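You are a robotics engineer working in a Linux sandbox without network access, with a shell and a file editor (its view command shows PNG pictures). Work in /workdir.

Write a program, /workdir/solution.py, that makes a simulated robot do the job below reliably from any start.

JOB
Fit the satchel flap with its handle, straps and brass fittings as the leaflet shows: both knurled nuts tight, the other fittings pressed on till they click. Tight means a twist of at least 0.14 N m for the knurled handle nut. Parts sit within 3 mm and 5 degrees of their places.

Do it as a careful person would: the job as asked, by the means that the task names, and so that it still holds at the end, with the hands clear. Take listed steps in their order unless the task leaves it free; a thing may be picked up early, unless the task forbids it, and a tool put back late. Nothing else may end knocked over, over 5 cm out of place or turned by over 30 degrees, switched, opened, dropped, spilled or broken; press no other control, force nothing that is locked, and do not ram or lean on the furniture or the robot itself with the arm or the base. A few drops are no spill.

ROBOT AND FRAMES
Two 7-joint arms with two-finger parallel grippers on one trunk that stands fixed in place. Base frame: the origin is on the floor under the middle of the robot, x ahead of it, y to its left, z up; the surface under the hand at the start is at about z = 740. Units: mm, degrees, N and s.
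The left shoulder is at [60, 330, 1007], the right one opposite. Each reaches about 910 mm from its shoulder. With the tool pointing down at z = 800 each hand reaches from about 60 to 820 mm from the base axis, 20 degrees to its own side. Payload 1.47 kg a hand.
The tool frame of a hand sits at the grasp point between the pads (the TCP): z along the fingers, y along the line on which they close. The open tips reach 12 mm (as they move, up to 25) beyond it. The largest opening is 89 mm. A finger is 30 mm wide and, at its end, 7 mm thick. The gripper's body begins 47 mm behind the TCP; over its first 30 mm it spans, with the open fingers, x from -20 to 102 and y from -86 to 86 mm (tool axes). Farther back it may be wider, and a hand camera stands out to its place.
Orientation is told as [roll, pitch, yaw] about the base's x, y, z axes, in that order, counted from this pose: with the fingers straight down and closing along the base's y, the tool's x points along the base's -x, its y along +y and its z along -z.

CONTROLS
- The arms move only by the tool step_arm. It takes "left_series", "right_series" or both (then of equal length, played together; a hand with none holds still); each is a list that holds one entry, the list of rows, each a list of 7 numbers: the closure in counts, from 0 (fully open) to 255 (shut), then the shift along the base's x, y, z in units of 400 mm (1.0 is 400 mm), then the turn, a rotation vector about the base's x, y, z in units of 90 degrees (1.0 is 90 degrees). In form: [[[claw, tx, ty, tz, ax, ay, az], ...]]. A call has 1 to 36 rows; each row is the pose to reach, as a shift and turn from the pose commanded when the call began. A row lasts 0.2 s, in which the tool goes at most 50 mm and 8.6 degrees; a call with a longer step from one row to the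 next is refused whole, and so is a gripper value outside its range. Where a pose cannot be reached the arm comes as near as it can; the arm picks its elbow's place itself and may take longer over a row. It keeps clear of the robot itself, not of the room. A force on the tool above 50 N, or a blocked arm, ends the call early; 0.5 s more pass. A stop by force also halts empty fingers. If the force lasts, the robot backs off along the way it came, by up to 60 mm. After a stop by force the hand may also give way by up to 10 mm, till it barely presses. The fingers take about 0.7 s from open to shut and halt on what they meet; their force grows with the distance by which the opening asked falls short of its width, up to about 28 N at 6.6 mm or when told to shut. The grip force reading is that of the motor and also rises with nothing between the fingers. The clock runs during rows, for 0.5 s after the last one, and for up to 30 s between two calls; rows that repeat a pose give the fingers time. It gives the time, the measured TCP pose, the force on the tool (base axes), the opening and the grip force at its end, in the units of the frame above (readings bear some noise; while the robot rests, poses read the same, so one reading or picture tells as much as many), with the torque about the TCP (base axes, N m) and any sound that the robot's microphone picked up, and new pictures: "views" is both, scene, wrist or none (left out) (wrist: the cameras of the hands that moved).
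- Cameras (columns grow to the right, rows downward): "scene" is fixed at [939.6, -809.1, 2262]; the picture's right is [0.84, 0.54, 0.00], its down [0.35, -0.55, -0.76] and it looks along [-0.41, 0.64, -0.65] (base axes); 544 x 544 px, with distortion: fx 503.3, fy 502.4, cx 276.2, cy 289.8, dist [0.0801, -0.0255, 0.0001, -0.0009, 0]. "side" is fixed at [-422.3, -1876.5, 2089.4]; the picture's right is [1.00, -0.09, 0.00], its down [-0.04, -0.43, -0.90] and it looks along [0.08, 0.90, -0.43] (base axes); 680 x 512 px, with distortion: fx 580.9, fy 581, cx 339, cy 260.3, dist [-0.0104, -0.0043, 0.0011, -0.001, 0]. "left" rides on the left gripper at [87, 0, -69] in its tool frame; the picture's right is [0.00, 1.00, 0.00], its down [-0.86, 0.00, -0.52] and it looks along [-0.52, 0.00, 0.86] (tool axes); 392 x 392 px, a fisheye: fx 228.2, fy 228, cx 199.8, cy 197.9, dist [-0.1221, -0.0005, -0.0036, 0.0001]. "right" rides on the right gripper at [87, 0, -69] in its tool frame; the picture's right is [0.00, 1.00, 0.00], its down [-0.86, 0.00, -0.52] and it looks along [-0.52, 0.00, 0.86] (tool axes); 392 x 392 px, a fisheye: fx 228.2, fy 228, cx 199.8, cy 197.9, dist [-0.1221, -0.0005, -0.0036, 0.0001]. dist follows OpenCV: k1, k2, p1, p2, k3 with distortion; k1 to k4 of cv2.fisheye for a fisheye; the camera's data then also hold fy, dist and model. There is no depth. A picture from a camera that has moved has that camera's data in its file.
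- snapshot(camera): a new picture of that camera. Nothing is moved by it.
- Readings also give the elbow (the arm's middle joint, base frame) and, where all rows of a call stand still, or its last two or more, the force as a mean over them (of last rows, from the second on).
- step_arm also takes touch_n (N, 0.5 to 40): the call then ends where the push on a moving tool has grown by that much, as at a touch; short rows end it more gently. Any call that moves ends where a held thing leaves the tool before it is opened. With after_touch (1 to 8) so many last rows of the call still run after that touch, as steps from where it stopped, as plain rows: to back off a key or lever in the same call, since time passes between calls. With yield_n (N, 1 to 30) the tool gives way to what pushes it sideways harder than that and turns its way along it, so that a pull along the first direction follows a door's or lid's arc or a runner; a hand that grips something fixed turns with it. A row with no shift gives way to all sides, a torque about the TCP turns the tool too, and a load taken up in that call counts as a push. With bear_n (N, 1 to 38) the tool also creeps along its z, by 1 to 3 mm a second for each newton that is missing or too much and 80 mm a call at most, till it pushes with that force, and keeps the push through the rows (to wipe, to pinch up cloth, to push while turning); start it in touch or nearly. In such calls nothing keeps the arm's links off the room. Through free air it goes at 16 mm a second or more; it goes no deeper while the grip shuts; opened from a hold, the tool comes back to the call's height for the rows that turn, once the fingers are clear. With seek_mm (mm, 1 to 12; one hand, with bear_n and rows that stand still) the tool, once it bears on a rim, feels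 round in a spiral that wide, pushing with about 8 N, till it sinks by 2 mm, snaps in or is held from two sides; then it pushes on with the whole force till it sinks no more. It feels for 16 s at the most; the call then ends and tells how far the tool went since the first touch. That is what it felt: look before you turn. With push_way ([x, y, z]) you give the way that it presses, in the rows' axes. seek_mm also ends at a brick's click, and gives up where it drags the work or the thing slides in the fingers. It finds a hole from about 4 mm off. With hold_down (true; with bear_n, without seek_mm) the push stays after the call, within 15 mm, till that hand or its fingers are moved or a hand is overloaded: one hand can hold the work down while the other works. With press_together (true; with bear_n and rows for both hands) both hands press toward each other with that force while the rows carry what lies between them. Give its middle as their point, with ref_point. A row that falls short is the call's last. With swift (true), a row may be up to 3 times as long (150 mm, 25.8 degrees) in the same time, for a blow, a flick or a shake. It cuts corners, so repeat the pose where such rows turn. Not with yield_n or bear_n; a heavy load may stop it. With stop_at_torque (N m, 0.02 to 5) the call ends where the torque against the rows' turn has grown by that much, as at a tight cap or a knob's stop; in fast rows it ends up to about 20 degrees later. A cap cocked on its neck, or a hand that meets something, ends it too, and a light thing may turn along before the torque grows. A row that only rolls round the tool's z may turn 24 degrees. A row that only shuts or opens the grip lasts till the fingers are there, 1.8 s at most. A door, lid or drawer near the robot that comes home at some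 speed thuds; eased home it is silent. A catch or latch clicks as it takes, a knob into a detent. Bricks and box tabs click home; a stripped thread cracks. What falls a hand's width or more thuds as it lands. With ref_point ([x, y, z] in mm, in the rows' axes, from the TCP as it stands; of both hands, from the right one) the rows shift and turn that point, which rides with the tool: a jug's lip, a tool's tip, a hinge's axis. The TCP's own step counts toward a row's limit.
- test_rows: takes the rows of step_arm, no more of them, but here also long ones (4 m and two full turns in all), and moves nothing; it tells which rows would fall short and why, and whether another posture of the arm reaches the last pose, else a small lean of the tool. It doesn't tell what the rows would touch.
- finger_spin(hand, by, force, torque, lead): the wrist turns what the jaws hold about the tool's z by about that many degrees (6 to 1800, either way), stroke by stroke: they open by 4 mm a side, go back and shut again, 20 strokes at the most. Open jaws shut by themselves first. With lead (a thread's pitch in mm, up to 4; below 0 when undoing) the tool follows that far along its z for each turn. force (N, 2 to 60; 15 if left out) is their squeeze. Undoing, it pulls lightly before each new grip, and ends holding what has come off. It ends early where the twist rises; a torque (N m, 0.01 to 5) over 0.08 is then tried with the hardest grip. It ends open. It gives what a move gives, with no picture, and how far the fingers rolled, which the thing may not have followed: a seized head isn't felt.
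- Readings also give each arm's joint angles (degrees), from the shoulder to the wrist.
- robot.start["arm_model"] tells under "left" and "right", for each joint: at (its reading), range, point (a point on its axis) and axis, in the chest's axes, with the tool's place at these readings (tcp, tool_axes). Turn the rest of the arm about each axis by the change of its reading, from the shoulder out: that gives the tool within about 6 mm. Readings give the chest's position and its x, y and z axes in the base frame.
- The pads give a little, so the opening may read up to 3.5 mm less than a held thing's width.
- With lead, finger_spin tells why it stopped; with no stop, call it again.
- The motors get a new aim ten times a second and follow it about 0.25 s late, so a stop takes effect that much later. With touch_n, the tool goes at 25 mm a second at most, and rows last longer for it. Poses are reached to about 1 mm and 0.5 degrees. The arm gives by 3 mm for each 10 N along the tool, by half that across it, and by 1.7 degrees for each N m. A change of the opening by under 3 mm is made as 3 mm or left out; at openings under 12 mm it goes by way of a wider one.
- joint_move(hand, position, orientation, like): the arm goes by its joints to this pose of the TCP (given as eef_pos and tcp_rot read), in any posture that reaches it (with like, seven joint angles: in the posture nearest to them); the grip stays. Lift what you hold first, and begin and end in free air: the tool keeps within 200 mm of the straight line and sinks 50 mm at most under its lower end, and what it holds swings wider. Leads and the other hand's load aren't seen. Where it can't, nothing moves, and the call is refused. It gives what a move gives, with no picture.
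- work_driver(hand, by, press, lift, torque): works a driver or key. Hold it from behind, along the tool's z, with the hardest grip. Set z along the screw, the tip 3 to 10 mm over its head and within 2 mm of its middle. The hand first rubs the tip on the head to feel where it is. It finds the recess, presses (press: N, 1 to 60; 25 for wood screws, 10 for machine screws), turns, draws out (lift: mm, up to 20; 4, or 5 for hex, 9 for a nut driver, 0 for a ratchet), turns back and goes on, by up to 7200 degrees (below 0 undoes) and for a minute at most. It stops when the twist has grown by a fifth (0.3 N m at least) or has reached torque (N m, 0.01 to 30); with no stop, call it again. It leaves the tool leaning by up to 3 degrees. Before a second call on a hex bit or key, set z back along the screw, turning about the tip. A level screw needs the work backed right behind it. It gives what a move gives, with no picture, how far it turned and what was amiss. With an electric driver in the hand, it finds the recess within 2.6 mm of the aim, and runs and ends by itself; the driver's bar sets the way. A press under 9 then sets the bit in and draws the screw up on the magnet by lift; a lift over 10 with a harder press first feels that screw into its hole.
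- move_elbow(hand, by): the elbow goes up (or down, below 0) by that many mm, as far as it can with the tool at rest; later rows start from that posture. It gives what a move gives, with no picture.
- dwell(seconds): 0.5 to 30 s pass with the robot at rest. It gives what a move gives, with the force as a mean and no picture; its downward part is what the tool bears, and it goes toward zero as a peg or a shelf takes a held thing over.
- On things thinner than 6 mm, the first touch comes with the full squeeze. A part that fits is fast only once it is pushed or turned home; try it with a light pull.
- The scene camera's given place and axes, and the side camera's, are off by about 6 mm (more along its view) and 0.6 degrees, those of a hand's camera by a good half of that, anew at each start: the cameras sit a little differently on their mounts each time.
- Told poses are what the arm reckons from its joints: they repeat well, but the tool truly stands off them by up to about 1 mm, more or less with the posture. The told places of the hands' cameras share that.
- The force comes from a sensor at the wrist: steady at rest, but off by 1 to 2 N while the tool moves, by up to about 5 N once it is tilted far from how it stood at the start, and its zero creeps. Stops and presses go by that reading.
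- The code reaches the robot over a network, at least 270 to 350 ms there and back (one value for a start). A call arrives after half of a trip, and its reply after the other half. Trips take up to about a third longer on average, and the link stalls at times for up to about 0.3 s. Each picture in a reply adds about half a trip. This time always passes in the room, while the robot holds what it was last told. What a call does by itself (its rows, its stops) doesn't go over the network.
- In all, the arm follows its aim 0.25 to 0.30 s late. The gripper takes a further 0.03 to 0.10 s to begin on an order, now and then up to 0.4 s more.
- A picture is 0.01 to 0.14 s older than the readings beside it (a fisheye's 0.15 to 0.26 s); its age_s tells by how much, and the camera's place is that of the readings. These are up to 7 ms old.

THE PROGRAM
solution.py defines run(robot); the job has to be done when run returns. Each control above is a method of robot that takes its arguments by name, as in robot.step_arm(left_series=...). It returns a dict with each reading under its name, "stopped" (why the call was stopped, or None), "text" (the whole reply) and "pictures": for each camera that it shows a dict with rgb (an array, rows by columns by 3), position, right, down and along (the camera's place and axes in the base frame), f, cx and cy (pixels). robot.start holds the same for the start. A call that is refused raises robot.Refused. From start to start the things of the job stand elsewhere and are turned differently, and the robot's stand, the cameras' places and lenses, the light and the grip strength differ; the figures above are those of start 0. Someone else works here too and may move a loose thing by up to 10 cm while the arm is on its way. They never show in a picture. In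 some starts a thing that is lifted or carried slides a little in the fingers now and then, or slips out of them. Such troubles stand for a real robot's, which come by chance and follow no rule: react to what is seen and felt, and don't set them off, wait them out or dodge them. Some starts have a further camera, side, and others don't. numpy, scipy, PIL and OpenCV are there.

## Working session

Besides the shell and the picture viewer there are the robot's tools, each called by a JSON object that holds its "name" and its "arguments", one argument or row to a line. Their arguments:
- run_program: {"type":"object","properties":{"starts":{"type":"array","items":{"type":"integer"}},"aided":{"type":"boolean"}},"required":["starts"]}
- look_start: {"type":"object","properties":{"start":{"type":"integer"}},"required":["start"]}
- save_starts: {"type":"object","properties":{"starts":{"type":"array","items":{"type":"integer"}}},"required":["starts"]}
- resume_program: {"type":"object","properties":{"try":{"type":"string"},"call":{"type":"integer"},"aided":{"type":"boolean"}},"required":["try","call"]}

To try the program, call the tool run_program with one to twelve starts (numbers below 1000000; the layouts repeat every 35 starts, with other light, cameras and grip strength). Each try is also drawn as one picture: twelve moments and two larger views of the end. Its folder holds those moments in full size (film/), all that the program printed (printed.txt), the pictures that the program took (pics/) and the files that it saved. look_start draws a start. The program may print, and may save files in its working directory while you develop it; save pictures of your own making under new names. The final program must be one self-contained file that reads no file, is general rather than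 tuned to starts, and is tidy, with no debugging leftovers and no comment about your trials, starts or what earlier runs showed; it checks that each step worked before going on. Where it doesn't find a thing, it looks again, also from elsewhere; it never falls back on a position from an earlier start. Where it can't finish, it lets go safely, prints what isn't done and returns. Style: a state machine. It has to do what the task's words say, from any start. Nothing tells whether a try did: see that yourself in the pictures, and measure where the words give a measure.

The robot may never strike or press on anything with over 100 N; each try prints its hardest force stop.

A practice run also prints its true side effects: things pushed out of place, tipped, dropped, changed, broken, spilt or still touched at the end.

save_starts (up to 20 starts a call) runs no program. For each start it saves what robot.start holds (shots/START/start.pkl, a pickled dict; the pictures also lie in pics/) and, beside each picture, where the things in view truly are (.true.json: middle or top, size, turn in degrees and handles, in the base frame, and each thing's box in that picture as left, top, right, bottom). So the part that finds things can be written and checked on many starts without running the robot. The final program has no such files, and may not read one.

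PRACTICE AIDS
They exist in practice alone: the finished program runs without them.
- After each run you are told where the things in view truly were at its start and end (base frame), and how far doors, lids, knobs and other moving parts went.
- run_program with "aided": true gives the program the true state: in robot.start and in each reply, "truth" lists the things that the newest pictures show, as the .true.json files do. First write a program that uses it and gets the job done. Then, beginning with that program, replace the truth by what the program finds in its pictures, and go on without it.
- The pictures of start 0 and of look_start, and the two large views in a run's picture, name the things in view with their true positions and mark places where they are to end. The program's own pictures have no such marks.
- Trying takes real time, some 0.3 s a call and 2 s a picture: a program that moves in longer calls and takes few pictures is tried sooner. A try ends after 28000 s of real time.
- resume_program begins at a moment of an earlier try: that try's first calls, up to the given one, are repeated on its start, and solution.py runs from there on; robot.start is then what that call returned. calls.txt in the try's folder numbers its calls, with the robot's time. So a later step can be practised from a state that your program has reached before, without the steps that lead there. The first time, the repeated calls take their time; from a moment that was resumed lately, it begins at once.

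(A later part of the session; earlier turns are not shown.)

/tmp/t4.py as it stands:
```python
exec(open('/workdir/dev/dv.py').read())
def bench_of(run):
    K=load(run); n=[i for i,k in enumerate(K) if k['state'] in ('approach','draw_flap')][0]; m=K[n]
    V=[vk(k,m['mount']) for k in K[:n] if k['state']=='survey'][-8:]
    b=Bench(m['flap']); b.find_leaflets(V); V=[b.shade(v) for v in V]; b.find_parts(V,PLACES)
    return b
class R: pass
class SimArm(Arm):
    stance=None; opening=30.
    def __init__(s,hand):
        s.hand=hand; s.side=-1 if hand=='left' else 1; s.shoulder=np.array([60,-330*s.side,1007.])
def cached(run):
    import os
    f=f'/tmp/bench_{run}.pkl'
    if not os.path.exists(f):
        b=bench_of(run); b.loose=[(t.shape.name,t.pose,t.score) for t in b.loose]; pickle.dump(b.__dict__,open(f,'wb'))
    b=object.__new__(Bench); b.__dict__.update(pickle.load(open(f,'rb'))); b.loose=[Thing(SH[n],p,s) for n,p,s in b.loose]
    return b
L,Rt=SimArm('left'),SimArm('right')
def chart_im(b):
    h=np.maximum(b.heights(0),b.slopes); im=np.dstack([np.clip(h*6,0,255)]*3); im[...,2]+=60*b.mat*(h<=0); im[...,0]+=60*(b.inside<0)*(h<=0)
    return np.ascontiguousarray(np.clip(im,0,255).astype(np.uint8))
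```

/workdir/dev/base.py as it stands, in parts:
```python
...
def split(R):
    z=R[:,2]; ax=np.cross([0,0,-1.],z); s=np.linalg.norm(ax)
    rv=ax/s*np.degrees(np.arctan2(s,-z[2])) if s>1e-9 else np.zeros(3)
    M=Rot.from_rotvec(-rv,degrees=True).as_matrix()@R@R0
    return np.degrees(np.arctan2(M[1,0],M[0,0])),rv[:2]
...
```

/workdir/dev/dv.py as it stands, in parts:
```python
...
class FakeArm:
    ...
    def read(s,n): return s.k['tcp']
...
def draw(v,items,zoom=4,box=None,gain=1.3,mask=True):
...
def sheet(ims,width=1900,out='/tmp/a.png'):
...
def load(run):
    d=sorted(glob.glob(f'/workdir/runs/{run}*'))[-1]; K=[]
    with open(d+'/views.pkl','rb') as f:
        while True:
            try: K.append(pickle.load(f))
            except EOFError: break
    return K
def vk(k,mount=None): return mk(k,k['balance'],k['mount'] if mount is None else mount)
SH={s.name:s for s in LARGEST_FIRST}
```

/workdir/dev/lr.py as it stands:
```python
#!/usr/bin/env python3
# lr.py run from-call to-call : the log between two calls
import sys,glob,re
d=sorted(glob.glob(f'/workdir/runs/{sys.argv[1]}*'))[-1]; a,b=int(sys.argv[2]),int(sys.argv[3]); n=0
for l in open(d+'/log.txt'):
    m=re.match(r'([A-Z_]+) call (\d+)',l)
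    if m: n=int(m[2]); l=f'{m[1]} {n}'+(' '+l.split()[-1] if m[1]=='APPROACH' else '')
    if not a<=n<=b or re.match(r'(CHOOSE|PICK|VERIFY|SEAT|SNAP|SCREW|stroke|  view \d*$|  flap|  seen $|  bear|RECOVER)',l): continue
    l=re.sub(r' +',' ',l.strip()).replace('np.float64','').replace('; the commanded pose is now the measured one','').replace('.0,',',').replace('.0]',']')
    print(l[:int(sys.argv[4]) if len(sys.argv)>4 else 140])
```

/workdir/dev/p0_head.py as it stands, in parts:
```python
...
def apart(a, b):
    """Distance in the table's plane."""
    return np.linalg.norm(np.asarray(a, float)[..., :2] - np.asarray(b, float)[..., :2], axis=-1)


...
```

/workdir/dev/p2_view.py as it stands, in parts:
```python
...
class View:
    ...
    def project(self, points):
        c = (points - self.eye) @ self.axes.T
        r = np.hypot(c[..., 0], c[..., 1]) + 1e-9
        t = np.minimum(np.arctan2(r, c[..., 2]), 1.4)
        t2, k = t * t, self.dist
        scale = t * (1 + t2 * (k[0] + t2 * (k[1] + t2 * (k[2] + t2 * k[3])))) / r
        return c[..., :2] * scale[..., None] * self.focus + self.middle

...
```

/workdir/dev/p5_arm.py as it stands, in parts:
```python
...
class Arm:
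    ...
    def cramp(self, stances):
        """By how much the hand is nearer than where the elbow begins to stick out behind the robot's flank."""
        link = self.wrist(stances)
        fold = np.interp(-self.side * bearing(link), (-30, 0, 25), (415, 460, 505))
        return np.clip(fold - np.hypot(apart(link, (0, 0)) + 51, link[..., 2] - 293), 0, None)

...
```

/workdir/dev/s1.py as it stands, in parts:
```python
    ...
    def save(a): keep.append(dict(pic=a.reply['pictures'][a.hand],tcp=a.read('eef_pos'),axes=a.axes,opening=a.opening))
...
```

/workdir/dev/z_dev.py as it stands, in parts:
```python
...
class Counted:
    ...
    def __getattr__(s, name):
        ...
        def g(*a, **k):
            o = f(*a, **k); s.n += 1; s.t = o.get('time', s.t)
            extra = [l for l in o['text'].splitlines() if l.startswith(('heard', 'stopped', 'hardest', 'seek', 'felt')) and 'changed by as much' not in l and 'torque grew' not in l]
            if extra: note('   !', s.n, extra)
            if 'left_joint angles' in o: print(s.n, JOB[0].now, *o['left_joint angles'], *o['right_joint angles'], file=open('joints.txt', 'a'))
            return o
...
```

```bash
cd /workdir; dev/lr.py 033_start5 387 412 200; echo; dev/lr.py 033_start5 478 575 200
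```

```text
ALIGN 387
! 389 ['stopped in row 16 (left hand): the held thing left the tool']
TROUBLE Trouble('the part slipped out of the fingers')
SEARCH 392
view 63 true [25.6 35.8] z 739.0 755.1 yaw -96.0 -3.2 tilt 7
seen [(0, [425, 392, 740, 174], (0.35)), (0, [438, 392, 754, 355], (0.35)), (0, [440, 391, 747, 174], (0.31))]
APPROACH 394 strap
view 64 true [-18.3 1.4] z 739.0 754.0 yaw -96.0 -5.2 tilt 7
seen [(0, [437, 392, 754, -5], (0.31)), (0, [420, 393, 740, 355], (0.36)), (0, [433, 392, 754, 355], (0.29)), (0, [446, 391, 747, 174], (0.29))]
view 65 true [-0. -0.4] z 739.0 740.0 yaw -96.0 -4.8 tilt 7
seen [(0, [416, 394, 740, -6], (0.5)), (0, [429, 392, 740, 354], (0.32)), (0, [436, 392, 754, 354], (0.32)), (0, [456, 390, 747, 354], (0.3))]
move 5 left 0.0 0.0 23.0 0.0 ferry0 tip0 [416. 522. 740. 100.] [416.3 393.6 740. -5.9] J [ 1. 0. -9.]
grip 13.4 [-0.1 0.1 0.1 0.1 0. -0. ]
TROUBLE Trouble('the fingers did not close on the pointed strap')
SEARCH 402
view 66 true [ 9.7 60.4] z 740.0 740.0 yaw -66.0 -5.9 tilt 0
seen [(0, [425, 455, 740, 23], (0.48)), (0, [438, 454, 754, 23], (0.37))]
APPROACH 404 strap
view 67 true [ 1.4 -0.8] z 740.0 740.0 yaw -66.0 23.5 tilt 0
seen [(0, [426, 454, 740, 24], (0.53)), (0, [426, 454, 740, 24], (0.53)), (0, [431, 457, 754, 24], (0.28))]
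move 8 left 0.0 0.0 0.0 0.0 [487. 196. 745. 358.] [425.8 454.1 740. 23.6] J [ -5. 0. -15.]
grip 22.1 [ 0. 0.2 0.1 0.2 -0.1 -0.1]
ALIGN 408
view 68 true [ 0.1 -0.4] z 761.0 761.2 yaw -92.0 -1.5 tilt 0
held pointed strap [-0.7 -0.34 0. 0.03] 0.59
lower [ 0.2 0.3 -0.2 0.2 0. -0. ] [-1. -0.3 4. ]

APPROACH 480 cap
view 82 true [68.4 46.5] z 740.0 740.0 yaw 60.0 0.0 tilt 0
move 5 left 315.0 0.0 0.0 0.0 [514. 195. 749. 389.] [416.9 -85.3 740. 0. ] J [39. 25. 11.]
grip 14.1 [-0.3 -0.1 -0.3 -0. -0. 0.2]
ALIGN 484
! 487 ['stopped in row 8 (left hand): the held thing left the tool']
TROUBLE Trouble('the part slipped out of the fingers')
SEARCH 490
view 83 true [36.7 -0.8] z 749.0 759.3 yaw 142.0 28.7 tilt 0
seen [(0, [518, 179, 747, 0], (0.51)), (90, [519, 179, 747, 74], (0.54)), (180, [519, 178, 747, 0], (0.55))]
APPROACH 492 cap
view 84 true [32.3 15.9] z 749.0 747.0 yaw 142.0 28.7 tilt 0
seen [(180, [518, 178, 747, -331], (0.42)), (0, [518, 179, 747, 0], (0.45)), (90, [519, 177, 747, 81], (0.5)), (180, [518, 179, 747, 0], (0.41))]
view 85 true [32.3 17.4] z 749.0 747.0 yaw 142.0 81.0 tilt 0
seen [(90, [519, 179, 747, -291], (0.49)), (0, [520, 179, 747, 0], (0.37)), (90, [519, 178, 747, 70], (0.49)), (180, [521, 177, 747, 0], (0.32))]
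move 85 right 180.0 20.0 0.0 0.0 ferry20 tip90 [486. 88. 740. 200.] [ 518.6 178.5 747. -290.5] J [-0. 4. 16.]
CALIBRATE 501
view 86 true [32.4 15.5] z 749.0 747.0 yaw 142.0 69.5 tilt 0
mount [ 1.27 -1.28 -1.39 0.39 0.29 -0.43] [548.5 279.2 740. 268.6] 139
APPROACH 504 cap
view 87 true [32.4 15.5] z 749.0 747.0 yaw 142.0 69.5 tilt 0
seen [(90, [519, 180, 747, -293], (0.53)), (0, [518, 180, 747, 0], (0.43)), (90, [607, 139, 740, 283], (0.33)), (90, [519, 179, 747, 75], (0.53)), (90, [604, 139, 747, 117], (0.32))]
view 88 true [31.6 14.6] z 749.0 747.0 yaw 142.0 75.4 tilt 0
seen [(90, [520, 178, 747, -281], (0.5)), (0, [518, 179, 747, 0], (0.5)), (90, [520, 178, 747, 334], (0.46)), (180, [520, 177, 747, 0], (0.4))]
view 89 true [32.8 15.4] z 749.0 747.0 yaw 142.0 75.4 tilt 0
seen [(0, [519, 181, 747, -285], (0.4)), (0, [519, 179, 747, 0], (0.44)), (90, [519, 177, 747, 78], (0.48)), (180, [519, 177, 747, 0], (0.35))]
view 90 true [32.4 16.9] z 749.0 747.0 yaw 142.0 77.7 tilt 0
seen [(90, [519, 178, 747, -283], (0.52)), (0, [518, 179, 747, 0], (0.5)), (90, [519, 178, 747, 77], (0.52)), (180, [521, 178, 747, 0], (0.35))]
move 104 left 180.0 0.0 1.0 0.0 ferry0 tip90 [472. 88. 740. 40.] [ 519.4 178.2 747. -283. ] J [20. 13. -2.]
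grip 0.0 [ 0.1 -0.6 1.3 -0.2 0. -0. ]
TROUBLE Trouble('the fingers did not close on the rivet cap')
SEARCH 521
view 91 true [31.6 15.8] z 749.0 747.0 yaw 142.0 77.0 tilt 0
seen [(90, [520, 178, 747, -277], (0.52)), (0, [519, 179, 747, 0], (0.47)), (90, [520, 178, 747, 83], (0.52)), (180, [520, 177, 747, 0], (0.48))]
APPROACH 523 cap
view 92 true [30.8 16. ] z 749.0 747.0 yaw 142.0 82.9 tilt 0
seen [(90, [520, 178, 747, -278], (0.47)), (0, [518, 178, 747, 0], (0.46)), (90, [520, 178, 747, 82], (0.47)), (180, [521, 177, 747, 0], (0.36))]
move 105 left 180.0 0.0 1.0 0.0 ferry0 tip90 [472. 88. 740. 100.] [ 520.5 178. 747. -278.2] J [19. 13. -1.]
grip 0.0 [-0.2 -0.9 1.2 0.1 0.2 -0.2]
TROUBLE Trouble('the fingers did not close on the rivet cap')
SEARCH 529
view 93 true [30.5 16. ] z 749.0 747.0 yaw 142.0 81.8 tilt 0
seen [(90, [521, 179, 747, -300], (0.53)), (0, [519, 179, 747, 0], (0.46)), (90, [521, 179, 747, 59], (0.53)), (180, [520, 178, 747, 0], (0.53))]
APPROACH 531 cap
view 94 true [30.7 16.3] z 749.0 747.0 yaw 142.0 81.8 tilt 0
seen [(180, [519, 176, 747, -278], (0.41)), (0, [519, 179, 747, 0], (0.46)), (90, [520, 176, 747, 76], (0.51)), (180, [519, 176, 747, 0], (0.4))]
view 95 true [30.9 18.5] z 749.0 747.0 yaw 142.0 75.9 tilt 0
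seen [(90, [520, 179, 747, -290], (0.53)), (0, [519, 179, 747, 0], (0.43)), (90, [607, 139, 740, 289], (0.34)), (90, [521, 178, 747, 81], (0.53)), (90, [605, 139, 747, 292], (0.33))]
view 96 true [30.6 15.3] z 749.0 747.0 yaw 142.0 69.9 tilt 0
seen [(90, [521, 179, 747, -280], (0.55)), (0, [521, 179, 747, 0], (0.46)), (90, [607, 137, 740, 121], (0.32)), (90, [521, 179, 747, 80], (0.55)), (180, [519, 179, 747, 0], (0.4))]
view 97 true [30.3 15.4] z 749.0 747.0 yaw 142.0 79.6 tilt 0
seen [(90, [520, 178, 747, -277], (0.51)), (0, [521, 177, 747, 0], (0.44)), (90, [606, 137, 740, 126], (0.31)), (90, [521, 178, 747, 85], (0.51)), (90, [604, 138, 747, 127], (0.3))]
move 96 right 180.0 28.0 0.0 0.0 ferry28 tip90 [416. 130. 740. 220.] [ 520.4 177.6 747. -276.6] J [48. 42. 12.]
grip 14.1 [-0.5 0. -0.1 -0. 0.1 -0.1]
SET_DOWN 545
down [416.1 129. 773.9 129.8 28.1 -0. ] [-0.4 0.2 -0.3]
APPROACH 551 cap
view 98 true [134.8 65.1] z 749.0 740.0 yaw 142.0 -140.2 tilt 0
seen [(90, [415, 130, 740, -140], (0.45)), (0, [413, 132, 740, 0], (0.52)), (90, [414, 129, 740, 163], (0.44)), (180, [414, 130, 740, 0], (0.48))]
move 8 left 60.0 0.0 0.0 0.0 [514. 195. 749. 284.] [ 414.5 132.4 740. -140.2] J [27. 1. 3.]
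grip 15.4 [-0.1 0.2 0.2 0.2 0.2 0.1]
ALIGN 560
view 100 true [36.5 -0.8] z 749.0 760.1 yaw 142.0 -76.6 tilt 0
held rivet cap [0.97 1.6 0. 0. ] 0.37
lower [ 0.3 0. 6.6 -0.2 -0.1 -0.1] [ 0. -0.5 1.1]
seek [-4.5 1.2 -1.4 -0.3 0.2 -0. ] [-3.6 -4.9 9.8]
press False -1.4
TROUBLE Trouble('the rivet cap did not click')
view 101 true [29. -3.9] z 749.0 747.6 yaw 140.0 -76.5 tilt 0
verify rivet cap [1.4 3.6 0. 0. ] 0.45
TROUBLE Trouble('the rivet cap does not sit at its place')
```

```bash
cd /workdir; cat > dev/crop.py <<'E'
exec(open('/workdir/dev/dv.py').read())
def crop(k,c,R,z,items=()):
    v=vk(k); uv=v.project(np.array(c,float)).astype(int)
    box=(max(uv[0]-R,0),max(uv[1]-R,0),max(uv[0]+R,1),max(uv[1]+R,1))
    return draw(v,items,zoom=z,box=box,mask=False)
E
dev/lr.py 033_start7 553 600 230 | head -24; dev/lr.py 033_start9 50 72 200
python3 - <<'E'
exec(open('/workdir/dev/crop.py').read())
K=load('033_start5'); ims=[crop(K[i],(519,178,750),30,5) for i in (83,84,85,88,89,96)]+[crop(K[98],(414,130,745),30,5),crop(K[100],np.r_[514,195,763],30,5)]
K=load('033_start7'); n=[i for i,k in enumerate(K) if k['call']>553][0]; ims+=[crop(K[i],(554,82,745),50,3) for i in range(n,n+4)]
K=load('033_start9'); n=[i for i,k in enumerate(K) if k['call']>50][0]
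print([t for t in K[n]['truth'] if t['name']=='ring tab'])
t=[t for t in K[n]['truth'] if t['name']=='ring tab']; t=min(t,key=lambda t:apart(t['centre'],K[n]['thing'][1]))
ims+=[crop(K[i],t['centre'],75,2) for i in range(n,n+4)]
sheet(ims,1830)
E
```

```text
ALIGN 553
! 555 ['stopped in row 10 (left hand): the held thing left the tool']
TROUBLE Trouble('the part slipped out of the fingers')
SEARCH 558
view 73 true [-12.2 -18.5] z 740.0 744.4 yaw -165.0 -157.2 tilt 0
seen [(0, [683, 88, 740, 15], (0.61)), (90, [683, 90, 740, 194], (0.49)), (180, [683, 88, 740, 15], (0.62))]
APPROACH 560 keeper
view 74 true [-0. 0.2] z 740.0 740.0 yaw -165.0 -164.8 tilt 0
seen [(180, [683, 89, 740, -165], (0.51)), (0, [683, 89, 740, 15], (0.51)), (90, [683, 89, 740, 13], (0.39)), (180, [683, 89, 740, 15], (0.51))]
move 3 left 0.0 0.0 1.0 0.0 ferry0 tip180 [582. 75. 740. 180.] [ 683. 88.8 740. -164.8] J [12. 50. 15.]
grip 46.0 [ 0.1 0.1 0.2 0. 0. -0. ]
SET_DOWN 564
down [581.9 73.8 764.4 -89.7 0.1 -0. ] [ 0.3 -0.2 0. ]
APPROACH 569 keeper
view 75 true [ 0.1 -0.2] z 740.0 740.0 yaw 180.0 -179.7 tilt 0
move 4 left 0.0 0.0 0.0 0.0 ferry0 tip180 [568. 61. 740. 320.] [ 582.5 74.7 740. -179.7] J [ 8. 32. 21.]
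grip 46.0 [-0.1 0.3 -0.1 -0. 0.1 -0. ]
SET_DOWN 573
down [568.2 60.6 765. 49.9 -0.2 0.1] [ 0.3 -0.1 0. ]
APPROACH 579 keeper
view 76 true [0.6 1.2] z 740.0 740.0 yaw -41.0 -40.1 tilt 0
move 5 left 0.0 58.0 0.0 0.0 ferry-32 tip180 [554. 61. 740. 180.] [569. 61.4 740. -40.9] J [ 79. 49. -33.]
grip 46.0 [ 0.2 0.6 -0.4 -0.1 0.1 0.1]
SET_DOWN 583
ALIGN 50
! 53 ['stopped in row 10 (left hand): the held thing left the tool']
TROUBLE Trouble('the part slipped out of the fingers')
SEARCH 56
view 20 true [-45.2 -45.3] z 745.0 769.8 yaw 96.0 96.0 tilt 0
APPROACH 58 tab
view 21 true [-2.1 -1.4] z 745.0 747.0 yaw 96.0 99.4 tilt 0
TROUBLE Trouble('the ring tab is not where it was')
SEARCH 62
view 22 true [-2.1 -1.4] z 745.0 747.0 yaw 96.0 99.4 tilt 0
seen [(0, [385, 259, 747, 96], (0.43)), (0, [385, 259, 747, 97], (0.43))]
APPROACH 64 tab
view 23 true [-3.5 -0.1] z 745.0 747.0 yaw 96.0 96.5 tilt 0
TROUBLE Trouble('the ring tab is not where it was')
SEARCH 68
view 24 true [-3.5 -0.1] z 745.0 747.0 yaw 96.0 96.5 tilt 0
seen [(0, [384, 259, 747, 96], (0.43)), (0, [383, 259, 747, 99], (0.43))]
APPROACH 70 tab
view 25 true [-2.2 -0.1] z 745.0 747.0 yaw 96.0 98.8 tilt 0
TROUBLE Trouble('the ring tab is not where it was')
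[{'name': 'ring tab', 'centre': [495.0, 123.0, 753.0], 'size': [82.0, 32.0, 9.0], 'yaw': -84.0, 'tilt': 0, 'foot_top_z': [749.0, 758.0]}, {'name': 'ring tab', 'centre': [381.0, 259.0, 749.0], 'size': [82.0, 32.0, 9.0], 'yaw': 96.0, 'tilt': 0, 'foot_top_z': [745.0, 754.0]}]
```

View /tmp/a.png

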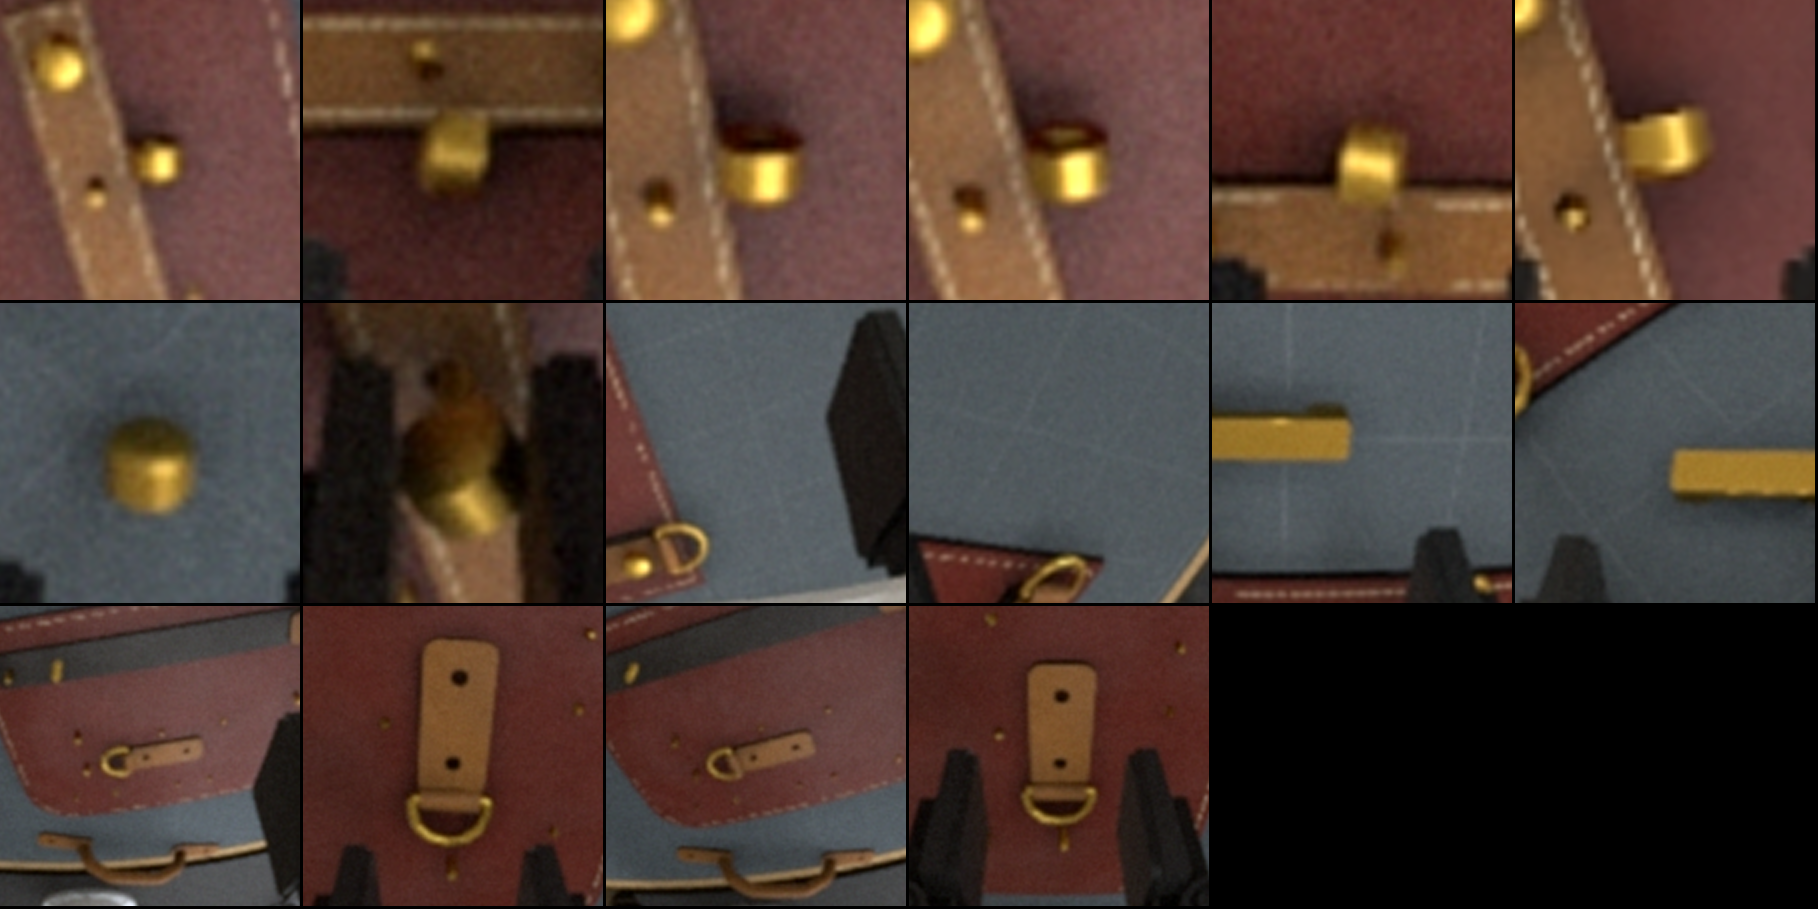

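```bash
cd /workdir; dev/lr.py 033_start9 72 76 200;  dev/lr.py 033_start9 184 226 170 | grep -v '^seen'; dev/lr.py 033_start9 262 280 170| grep -v '^seen'; echo; dev/lr.py 033_start7 66 74 170;  dev/lr.py 033_start7 196 240 170 | grep -v '^seen'; grep -E '^(7[2-9]|19[0-6]|22[3-6]|27[0-2]) ' runs/033_start9/joints.txt | cut -d' ' -f1-9
```

```text
SURVEY 74
TROUBLE Trouble('the left arm fell short of its aim')
view 71 true [-0.6 0.6] z 749.0 749.0 yaw 96.0 96.3 tilt 0
verify ring tab [ 0.1 -0.3 0. -0.4] 0.5
APPROACH 189 handle
GAP 193 2 [12, -65, 18] [228, 269, 860]
view 72 true [-0.6 0. ] z 738.0 740.0 yaw 74.0 73.8 tilt 0
move 42 left 0.0 5.0 0.0 0.0 [484. 236. 753. 276.] [227.7 271.6 740. 73.6] J [ 14. -64. 15.]
GAP 194 -8 [14, -63, 15] [228, 269, 855]
! 194 ['stopped in row 1 (left hand): the arm was blocked (forearm on something outside)']
TROUBLE Trouble('the fingers met something above the rolled handle')
GAP 196 -32 [18, -65, 8] [229, 270, 885]
SEARCH 196
GAP 197 -20 [17, -61, 8] [243, 265, 905]
view 73 true [0.3 0.4] z 738.0 740.0 yaw 74.0 73.6 tilt 0
APPROACH 200 handle
GAP 202 -26 [19, -63, 9] [228, 268, 860]
view 74 true [-0.6 0.6] z 738.0 740.0 yaw 74.0 73.0 tilt 0
move 46 left 0.0 5.0 0.0 0.0 [484. 236. 753. 276.] [228. 271.7 740. 73.6] J [ 18. -63. 10.]
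GAP 203 -23 [18, -62, 10] [228, 269, 855]
! 203 ['hardest press of base, trunk or arm so far: 53 N', 'stopped in row 1 (left hand): the arm was blocked (forearm on something outside)']
TROUBLE Trouble('the fingers met something above the rolled handle')
! 204 ['hardest press of base, trunk or arm so far: 53 N']
GAP 205 -21 [16, -65, 11] [228, 274, 877]
! 205 ['hardest press of base, trunk or arm so far: 53 N']
SEARCH 205
GAP 206 -12 [14, -61, 11] [242, 269, 904]
! 206 ['hardest press of base, trunk or arm so far: 53 N']
! 207 ['hardest press of base, trunk or arm so far: 53 N']
! 209 ['hardest press of base, trunk or arm so far: 53 N']
view 75 true [0. 0.3] z 738.0 740.0 yaw 74.0 73.6 tilt 0
APPROACH 209 handle
GAP 211 -21 [17, -64, 12] [227, 268, 860]
! 211 ['hardest press of base, trunk or arm so far: 53 N']
view 76 true [-0.4 0.2] z 738.0 740.0 yaw 74.0 73.4 tilt 0
move 47 left 0.0 5.0 0.0 0.0 [484. 236. 753. 276.] [227.8 271.9 740. 73.6] J [ 15. -64. 15.]
GAP 212 -9 [15, -64, 15] [228, 269, 856]
! 212 ['hardest press of base, trunk or arm so far: 53 N', 'stopped in row 1 (left hand): the arm was blocked (forearm on something outside)']
TROUBLE Trouble('the fingers met something above the rolled handle')
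! 213 ['hardest press of base, trunk or arm so far: 53 N']
GAP 214 -32 [18, -66, 9] [229, 269, 886]
! 214 ['hardest press of base, trunk or arm so far: 53 N']
SEARCH 214
GAP 215 -21 [17, -61, 9] [242, 265, 906]
! 215 ['hardest press of base, trunk or arm so far: 53 N']
! 216 ['hardest press of base, trunk or arm so far: 53 N']
! 218 ['hardest press of base, trunk or arm so far: 53 N']
view 77 true [0.2 0.1] z 738.0 740.0 yaw 74.0 73.6 tilt 0
APPROACH 218 handle
GAP 220 -27 [19, -63, 9] [227, 268, 860]
! 220 ['hardest press of base, trunk or arm so far: 53 N']
view 78 true [-0.3 0.3] z 738.0 740.0 yaw 74.0 73.4 tilt 0
move 45 left 0.0 5.0 0.0 0.0 [484. 236. 753. 276.] [227.8 271.7 740. 73.6] J [ 18. -64. 10.]
GAP 221 -26 [18, -63, 10] [227, 269, 855]
! 221 ['hardest press of base, trunk or arm so far: 66 N', 'stopped in row 1 (left hand): the arm was blocked (forearm on something outside)']
TROUBLE Trouble('the fingers met something above the rolled handle')
! 222 ['hardest press of base, trunk or arm so far: 66 N']
GAP 223 -20 [16, -66, 11] [229, 274, 885]
! 223 ['hardest press of base, trunk or arm so far: 66 N']
SURVEY 223
GAP 224 -12 [14, -62, 11] [242, 270, 906]
! 224 ['hardest press of base, trunk or arm so far: 66 N']
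! 225 ['hardest press of base, trunk or arm so far: 66 N']
! 227 ['hardest press of base, trunk or arm so far: 66 N']
! 228 ['hardest press of base, trunk or arm so far: 66 N']
! 229 ['hardest press of base, trunk or arm so far: 66 N']
! 230 ['hardest press of base, trunk or arm so far: 66 N']
! 231 ['hardest press of base, trunk or arm so far: 66 N']
! 232 ['hardest press of base, trunk or arm so far: 66 N']
! 233 ['hardest press of base, trunk or arm so far: 66 N']
! 234 ['hardest press of base, trunk or arm so far: 66 N']
! 235 ['hardest press of base, trunk or arm so far: 66 N']
TROUBLE Trouble('the left arm fell short of its aim')
GAP 263 -9 [14, -64, 15] [228, 270, 856]
! 263 ['hardest press of base, trunk or arm so far: 166 N', 'stopped in row 1 (left hand): the arm was blocked (forearm on something outside)']
TROUBLE Trouble('the fingers met something above the rolled handle')
! 264 ['hardest press of base, trunk or arm so far: 166 N']
GAP 265 -32 [17, -66, 8] [229, 276, 885]
! 265 ['hardest press of base, trunk or arm so far: 166 N']
SEARCH 265
GAP 266 -24 [17, -62, 6] [243, 273, 905]
! 266 ['hardest press of base, trunk or arm so far: 166 N']
! 267 ['hardest press of base, trunk or arm so far: 166 N']
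! 269 ['hardest press of base, trunk or arm so far: 166 N']
view 100 true [0.1 0.2] z 738.0 740.0 yaw 74.0 73.5 tilt 0
APPROACH 269 handle
GAP 271 -31 [20, -42, -56] [275, 428, 859]
! 271 ['hardest press of base, trunk or arm so far: 166 N', 'stopped in row 13 (left hand): the arm was blocked (forearm on something outside)']
TROUBLE Trouble('stopped in row 13 (left hand): the arm was blocked (forearm on something outside)')
! 272 ['hardest press of base, trunk or arm so far: 166 N']
! 273 ['hardest press of base, trunk or arm so far: 166 N']
SEARCH 273
! 274 ['hardest press of base, trunk or arm so far: 166 N']
! 275 ['hardest press of base, trunk or arm so far: 166 N']
! 277 ['hardest press of base, trunk or arm so far: 166 N']
view 101 true [ -41.7 -138.3] z 738.0 740.0 yaw 74.0 73.5 tilt 0
APPROACH 277 handle
GAP 279 -36 [19, -69, 10] [219, 273, 860]
! 279 ['hardest press of base, trunk or arm so far: 166 N']
view 102 true [ 7.9 -4.2] z 738.0 740.0 yaw 74.0 67.3 tilt 0
GAP 280 -15 [15, -63, 12] [237, 267, 882]
! 280 ['hardest press of base, trunk or arm so far: 166 N']
! 281 ['hardest press of base, trunk or arm so far: 166 N']
! 283 ['hardest press of base, trunk or arm so far: 166 N', 'stopped in row 20 (left hand): the arm was blocked (forearm on something outside)']
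TROUBLE Trouble('stopped in row 20 (left hand): the arm was blocked (forearm on something outside)')

APPROACH 67 tab
view 21 true [-1.3 1.2] z 740.0 740.0 yaw -60.0 -60.0 tilt 0
move 1 left 0.0 0.0 0.0 0.0 [521. 160. 749. 270.] [750.4 202.3 740. -60.3] J [10. 56. 0.]
grip 16.0 [-0.7 0.1 0.8 0.1 -0. 0.1]
TROUBLE Trouble('the fingers did not close on the ring tab')
APPROACH 199 nut
view 34 true [-1.3 -0.3] z 740.0 740.0 yaw 143.0 -0.1 tilt 0
move 0 left 330.0 0.0 0.0 0.0 [522. 189. 757. 316.] [609. -93.3 740. -0.1] J [36. 56. 4.]
grip 18.8 [-0.6 -0.1 -0.2 -0. -0.1 0. ]
ALIGN 206
view 35 true [0.3 2.5] z 768.0 775.3 yaw -129.0 98.0 tilt 0
held knurled handle nut [-4.49 -0.66 0. 0. ] 0.41
lower [ 0.1 0.1 15.5 0. -0.1 0. ] [0.7 0.3 0.4]
! 212 ['stopped in row 6 (left hand): it sank and bears again, or is held from two sides']
seek [ 2.1 5. 9.3 0.2 -0.1 -0.2] [0.2 0.3 0.8]
TROUBLE Trouble('the knurled handle nut does not go on its posts')
SET_DOWN 214
TROUBLE Trouble('the left arm fell short of its aim')
SET_DOWN 220
TROUBLE Trouble('the left arm fell short of its aim')
SET_DOWN 225
TROUBLE Trouble('the left arm fell short of its aim')
SET_DOWN 230
TROUBLE Trouble('the left arm fell short of its aim')
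SET_DOWN 235
down [599.6 -68. 774.6 -49.9 0.1 -0. ] [0.2 0.4 1.3]
APPROACH 240 nut
view 36 true [-0.5 2.3] z 740.0 740.0 yaw 115.0 -19.9 tilt 0
move 3 left 345.0 0.0 0.0 0.0 [520. 189. 757. 300.] [ 596.1 -62.8 740. -379.9] J [34. 48. 4.]
72 approach 22.8 -10.1 -5.4 153.3 -1.4 36.6 -62.5
73 recover 22.8 -10.1 -5.3 153.3 -1.4 36.6 -62.5
74 recover 22.7 -13.9 -5.1 151.8 -1.7 41.9 -62.2
76 survey 15.9 -2.3 0.3 108.4 0.0 69.9 -0.1
77 survey 15.9 -2.2 0.3 108.4 0.0 69.9 -0.1
78 survey -11.8 15.2 -23.7 87.1 6.2 78.9 -4.1
79 survey -7.4 14.8 -20.0 87.3 5.3 78.7 -3.4
190 approach 15.1 3.5 0.1 102.4 0.1 74.1 0.1
191 approach 15.1 3.5 0.1 102.4 0.1 74.1 0.1
193 approach 14.2 -63.6 15.1 178.6 9.4 65.1 90.6
194 pick 18.6 -63.0 9.1 178.8 3.4 64.7 94.9
195 recover 18.5 -62.9 9.0 178.7 3.4 64.5 94.9
196 recover 17.8 -65.2 8.4 175.3 2.9 70.1 94.1
223 recover 15.5 -66.0 10.9 175.3 4.4 70.7 93.3
224 survey 23.7 3.6 -8.9 102.4 0.7 74.0 -0.3
225 survey 23.7 3.6 -8.9 102.5 0.7 74.0 -0.2
271 approach 23.0 -33.0 -38.1 156.5 -7.0 52.1 -89.3
272 recover 23.1 -33.0 -38.2 156.5 -7.1 52.1 -89.3
```

```bash
cd /workdir; sed -i "s/if l.startswith(('heard', 'stopped', 'hardest', 'seek', 'felt'))/if l.startswith(('heard', 'stopped', 'seek', 'felt'))/" dev/z_dev.py; ls runs/033_start9 runs/033_start9/film shots/9/pics | tr '\n' ' '; python3 - <<'E'
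from PIL import Image
import glob
fs=sorted(glob.glob('/workdir/runs/033_start9/film/*'))
ims=[Image.open(f) for f in [fs[0],fs[6],fs[7],fs[-1]]]
print([i.size for i in ims])
o=Image.new('RGB',(sum(i.size[0] for i in ims),max(i.size[1] for i in ims))); x=0
for i in ims: o.paste(i,(x,0)); x+=i.size[0]
o.thumbnail((1990,1990)); o.save('/tmp/a.png')
E
grep -E 'handle' runs/029_start9/log.txt | head -5; cat runs/029_start9/printed.txt | uniq -c | head
```

```text
runs/033_start9: calls.txt chart0.npz chart1.npz chart10.npz chart11.npz chart12.npz chart13.npz chart14.npz chart15.npz chart16.npz chart17.npz chart18.npz chart19.npz chart2.npz chart20.npz chart21.npz chart22.npz chart23.npz chart24.npz chart25.npz chart26.npz chart3.npz chart4.npz chart5.npz chart6.npz chart7.npz chart8.npz chart9.npz film film.png joints.txt log.txt pics printed.txt snaps.pkl solution.py views.pkl  runs/033_start9/film: 00_0s.png 01_27s.png 02_89s.png 03_116s.png 04_171s.png 05_217s.png 06_306s.png 07_407s.png 08_573s.png 09_713s.png 10_942s.png 11_1038s.png  shots/9/pics: 000_left.json 000_left.png 000_left.true.json 000_right.json 000_right.png 000_right.true.json 000_scene.json 000_scene.png 000_scene.true.json 000_side.json 000_side.png 000_side.true.json [(640, 400), (640, 400), (640, 400), (640, 400)]
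  parts bar(481,449,754):0.26 handle(229,273,740):0.33 strap(482,509,754):0.39 strap(482,569,754):0.38 tab(400,-28,754):0.37 tab(421,-84,754):0.37 frame(310,-228,740):0.54 lock(470,-147,740):0.54 keeper(299,-109,740):0.52 keeper(267,100,740):0.46 nut(437,38,740):0.53 nut(263,48,740):0.47 cap(535,-53,740):0.47 cap(230,-134,740):0.46 cap(357,-143,740):0.45 cap(481,-243,740):0.45 cap(214,42,740):0.45 cap(401,-233,740):0.44 [414.  227.8 740.  276.2] [-0.58  1.23  8.45 -0.6   0.38  0.19]
APPROACH call 14 t 52 real 619 handle bar
PICK call 17 t 62 real 629 handle bar
ALIGN call 19 t 71 real 633 handle bar
held handle bar [-0.06  0.34  0.   -0.23] 0.36
      1 approach: the right arm fell short of its aim
      3 search: the right arm fell short of its aim
      8 survey: the right arm fell short of its aim
      1 finish: the right arm fell short of its aim
      1 not done: rolled handle
      2 not done: knurled handle nut
      2 not done: pointed strap
      6 not done: rivet cap
      2 not done: strap keeper
      1 not done: name card frame
```

View /tmp/a.png

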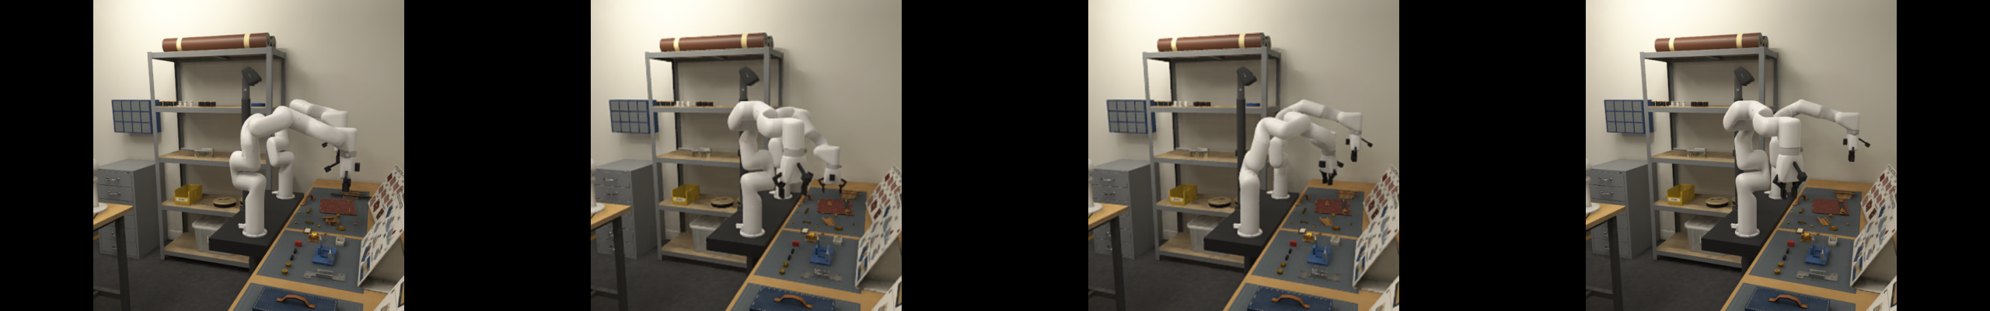

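```bash
cd /workdir; cat > /tmp/n1.py <<'E'
exec(open('/tmp/t4.py').read())
for s in range(20):
    T={}
    for f in glob.glob(f'/workdir/shots/{s}/pics/*.true.json'):
        d=json.load(open(f)); d=d if isinstance(d,list) else d.get('things',d)
        for t in d:
            c=t.get('centre') or t.get('middle'); T[(t['name'],round(c[0]),round(c[1]))]=t
    fl=[k for k in T if k[0]=='satchel flap']
    if not fl: print(s,'none'); continue
    P=[k for k in T if k[0] in SH and apart(k[1:],fl[0][1:])<600]
    P.sort(key=lambda k:apart(k[1:],L.shoulder))
    print(s,fl[0][1:],round(T[fl[0]]['yaw']),[(k[0].split()[-1],k[1],k[2],round(apart(k[1:],L.shoulder)),int(L.cramp(np.r_[k[1:],826+34*(k[0]=='rolled handle'),0,0,0]))) for k in P[:3]])
E
python3 /tmp/n1.py 2>&1 | tr -d "'" | tail -22
```

```text
0 (705, 327) -92 [(handle, 469, 365, 410, 0), (cap, 514, 235, 464, 0), (keeper, 522, 156, 494, 0)]
1 (648, 294) -91 [(handle, 462, 321, 402, 0), (cap, 422, 129, 414, 0), (cap, 503, 161, 474, 0)]
2 (572, 201) -82 [(cap, 343, 112, 357, 0), (cap, 422, 370, 364, 0), (handle, 407, 181, 378, 0)]
3 (662, 236) -93 [(handle, 462, 349, 402, 0), (cap, 507, 145, 484, 0), (cap, 407, -27, 498, 0)]
4 (620, 268) -91 [(cap, 373, 380, 317, 43), (cap, 381, 160, 363, 0), (handle, 439, 311, 379, 0)]
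5 (546, 278) -88 [(cap, 324, 307, 265, 63), (handle, 377, 321, 317, 41), (cap, 391, 164, 370, 0)]
6 (589, 268) -90 [(handle, 408, 354, 349, 23), (cap, 363, 106, 377, 0), (cap, 436, 179, 405, 0)]
7 (590, 276) 90 [(cap, 397, 221, 354, 0), (handle, 447, 262, 393, 0), (cap, 435, 85, 448, 0)]
8 (653, 233) -94 [(handle, 460, 260, 406, 0), (cap, 505, 62, 519, 0), (cap, 524, -9, 575, 0)]
9 (414, 229) -84 [(handle, 228, 272, 178, 132), (keeper, 267, 101, 309, 0), (cap, 215, 42, 327, 0)]
10 (579, 222) -90 [(cap, 372, 180, 346, 0), (handle, 441, 277, 385, 0), (cap, 373, 97, 390, 0)]
11 (713, 347) -91 [(nut, 433, 388, 377, 0), (cap, 473, 272, 417, 0), (cap, 479, 316, 419, 0)]
12 (545, 197) -99 [(handle, 355, 164, 338, 0), (bar, 438, 435, 392, 0), (strap, 424, 493, 399, 0)]
13 (641, 277) -78 [(handle, 433, 325, 373, 0), (cap, 460, 159, 435, 0), (keeper, 453, 104, 453, 0)]
14 (663, 241) -86 [(cap, 399, 215, 358, 0), (handle, 449, 310, 390, 0), (cap, 417, 73, 440, 0)]
15 (643, 236) -92 [(cap, 412, 146, 397, 0), (handle, 477, 291, 419, 0), (keeper, 453, 126, 443, 0)]
16 (671, 287) -96 [(handle, 486, 328, 426, 0), (keeper, 457, 157, 433, 0), (keeper, 523, 97, 518, 0)]
17 (649, 210) -89 [(handle, 436, 171, 408, 0), (cap, 510, 271, 454, 0), (cap, 497, 74, 506, 0)]
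18 (662, 231) -90 [(nut, 399, -52, 511, 0), (keeper, 523, 108, 513, 0), (handle, 470, 8, 521, 0)]
19 (598, 273) -97 [(cap, 369, 236, 323, 0), (handle, 406, 412, 356, 33), (cap, 421, 218, 378, 0)]
```

```bash
cd /workdir; grep -E '^(20[6-9]|21[0-9]|22[0-6]) ' runs/033_start7/joints.txt | cut -d' ' -f1-9 | tr '\n' ';'; echo; grep -E '^(7[6-9]|8[0-9]) ' runs/033_start9/joints.txt | cut -d' ' -f1-9 | tr '\n' ';'; echo;  dev/lr.py 033_start7 40 66 170 | grep -v '^seen' | head -20; dev/lr.py 033_start7 436 470 170 | grep -v '^seen'; dev/lr.py 033_start11 300 316 150| grep -v '^seen';  dev/lr.py 033_start11 416 432 150| grep -v '^seen'
```

```text
206 pick 35.8 59.5 3.4 59.0 -3.3 61.7 9.0;208 align 35.5 35.2 -8.8 100.2 7.1 45.3 52.4;209 align 36.9 17.8 -20.0 125.1 9.8 38.6 78.0;210 seat 36.5 17.5 -20.2 125.5 9.8 38.4 77.5;211 seat 36.4 18.0 -20.0 125.4 10.0 38.0 77.3;212 seat 35.6 18.8 -19.8 125.6 10.6 37.0 76.4;213 recover 35.6 18.8 -19.8 125.6 10.6 37.0 76.4;214 recover 36.2 15.6 -20.7 124.8 8.6 40.6 77.9;216 set_down 33.1 32.2 -5.8 101.4 4.4 46.8 34.3;217 set_down 33.1 57.9 6.4 60.8 -6.5 61.4 -10.4;218 set_down 32.8 57.7 6.7 61.3 -6.3 60.8 -10.7;219 recover 32.8 57.7 6.7 61.3 -6.3 60.8 -10.7;220 recover 32.8 56.4 6.8 60.7 -6.1 63.5 -10.6;222 set_down 33.0 54.8 6.9 66.7 -6.3 58.6 -9.7;223 set_down 33.1 55.0 6.8 66.2 -6.4 59.0 -9.6;224 recover 33.2 55.0 6.8 66.3 -6.4 58.9 -9.6;225 recover 33.1 53.3 7.0 65.9 -6.2 61.3 -9.6;
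76 survey 15.9 -2.3 0.3 108.4 0.0 69.9 -0.1;77 survey 15.9 -2.2 0.3 108.4 0.0 69.9 -0.1;78 survey -11.8 15.2 -23.7 87.1 6.2 78.9 -4.1;79 survey -7.4 14.8 -20.0 87.3 5.3 78.7 -3.4;80 survey 11.5 1.4 -2.7 103.7 0.3 73.0 -0.4;81 survey 26.8 -8.0 13.7 119.7 2.6 49.0 -2.1;82 survey 34.9 8.3 22.6 107.3 -5.4 35.3 3.7;83 survey 42.3 -6.9 31.5 122.1 5.8 35.9 -4.1;84 survey 42.3 -6.9 31.6 122.0 5.8 36.0 -4.0;85 recover 42.3 -6.9 31.6 122.0 5.9 36.0 -4.0;86 recover 42.3 -7.1 31.5 121.8 6.0 36.4 -4.1;87 survey 32.3 -16.1 13.4 125.7 4.8 56.0 -2.2;88 survey 16.1 3.6 -1.0 102.3 0.2 74.0 0.3;89 survey 16.1 3.6 -1.0 102.4 0.2 74.0 0.2;
APPROACH 41 tab
view 17 true [-1.6 1. ] z 740.0 740.0 yaw -61.0 -60.0 tilt 0
move 1 left 0.0 0.0 0.0 0.0 [519. 390. 749. 90.] [749.9 202.1 740. -60.4] J [10. 55. -0.]
grip 24.0 [ 0.4 -0.3 0.6 -0. 0.2 0.1]
ALIGN 47
view 18 true [ 0.8 -0.2] z 770.0 769.8 yaw 91.0 90.7 tilt 0
held ring tab [-0.7 -0.3 0. -0.31] 0.5
lower [ 0.6 -0.3 15.4 -0.1 -0.1 -0.1] [ 0.1 -0.6 0.4]
! 54 ['stopped in row 6 (left hand): it sank and bears again, or is held from two sides']
seek [ 0. -0.8 -0.2 -0.5 0.5 -0.1] [ 0.3 -0.4 1. ]
view 19 true [0.3 0.6] z 749.0 748.8 yaw 91.0 90.0 tilt 0
verify ring tab [-0.1 -0.4 0. -0.2] 0.52
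APPROACH 58 tab
view 20 true [-1.4 0.1] z 754.0 754.0 yaw 2.0 2.5 tilt 0
move 51 left 0.0 28.0 0.0 0.0 ferry28 tip0 [750. 201. 740. 300.] [831.7 46.2 754. 2.8] J [ 32. 58. -14.]
grip 24.0 [ 0.1 -0. 0.1 -0.1 -0. -0. ]
SET_DOWN 62
down [743.5 212.6 770.1 -60. 28. -0. ] [ 0.1 -0.5 0.4]
APPROACH 436 cap
move 5 left 315.0 0.0 0.0 0.0 [585. 359. 749. 405.] [ 422.7 -121.2 740. 0. ] J [42. 30. 10.]
grip 13.6 [-0.1 0.3 0.1 0.3 0. -0. ]
ALIGN 442
view 56 true [-65.2 32.8] z 753.0 760.0 yaw -92.0 45.0 tilt 0
held rivet cap [0.28 0.14 0. 0. ] 0.42
lower [ 0.1 0.1 5. -0.1 -0.1 0.1] [-0.8 0. 0.3]
TROUBLE Trouble('the rivet cap does not go on its posts')
SET_DOWN 449
down [ 483.1 -120.7 766.4 -45. 0.1 0.2] [ 0.1 -0.4 0.2]
APPROACH 455 cap
move 7 left 270.0 0.0 0.0 0.0 [585. 358. 749. 90.] [ 484.5 -120.6 740. -360. ] J [32. 39. 19.]
grip 14.0 [ 0.2 0. 0.8 -0.1 0. 0.1]
ALIGN 459
view 58 true [-65.3 32.9] z 753.0 760.1 yaw -92.0 90.0 tilt 0
held rivet cap [-0.1 -0.12 0. 0. ] 0.43
lower [-0.7 -0.1 5. -0.2 0.1 -0.1] [-1. -0.2 0.4]
TROUBLE Trouble('the rivet cap does not go on its posts')
SET_DOWN 466
down [ 484.6 -121.4 767. -109.6 0. -0.1] [ 0.1 -0.3 0.3]
view 43 true [-0.5 -1.7] z 753.0 753.1 yaw 119.0 -1.4 tilt 0
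verify rivet cap [0.3 0.8 0. 0. ] 0.5
APPROACH 305 cap
view 44 true [-0.4 0.3] z 740.0 740.0 yaw 123.0 0.0 tilt 0
move 23 left 285.0 15.0 0.0 0.0 [749. 460. 753. 524.] [480.1 316.6 740. 0. ] J [-20. 2. 16.]
grip 0.0 [-0.7 -0.2 -0.1 0. 0. -0.2]
TROUBLE Trouble('the fingers did not close on the rivet cap')
SEARCH 311
view 45 true [23.9 61.4] z 740.0 740.0 yaw -106.0 0.0 tilt 0
APPROACH 313 cap
view 46 true [-1.1 -0. ] z 740.0 740.0 yaw 155.0 0.0 tilt 0
view 47 true [-0.4 0.2] z 740.0 740.0 yaw 155.0 0.0 tilt 0
move 25 left 285.0 15.0 0.0 0.0 [749. 460. 753. 524.] [507.3 238.7 740. 0. ] J [ 7. 7. -1.]
grip 12.1 [ 0. -0.1 -0.1 -0.2 0.1 0.2]
ALIGN 420
view 64 true [-0.2 -0.6] z 754.0 753.8 yaw 88.0 88.2 tilt 0
held strap keeper [-0.32 0.31 0. -1.17] 0.49
lower [ 0.3 0.1 3.6 0.2 -0.1 0.2] [-0.1 -0.4 -0.6]
seek [0.7 0.6 3.5 0.8 0.2 0.6] [0.3 0.3 6.4]
TROUBLE Trouble('the strap keeper does not go on its posts')
SET_DOWN 428
down [609.2 -6.4 769.5 0.9 -0.2 -0.3] [-0.2 -0.4 -0.4]
```

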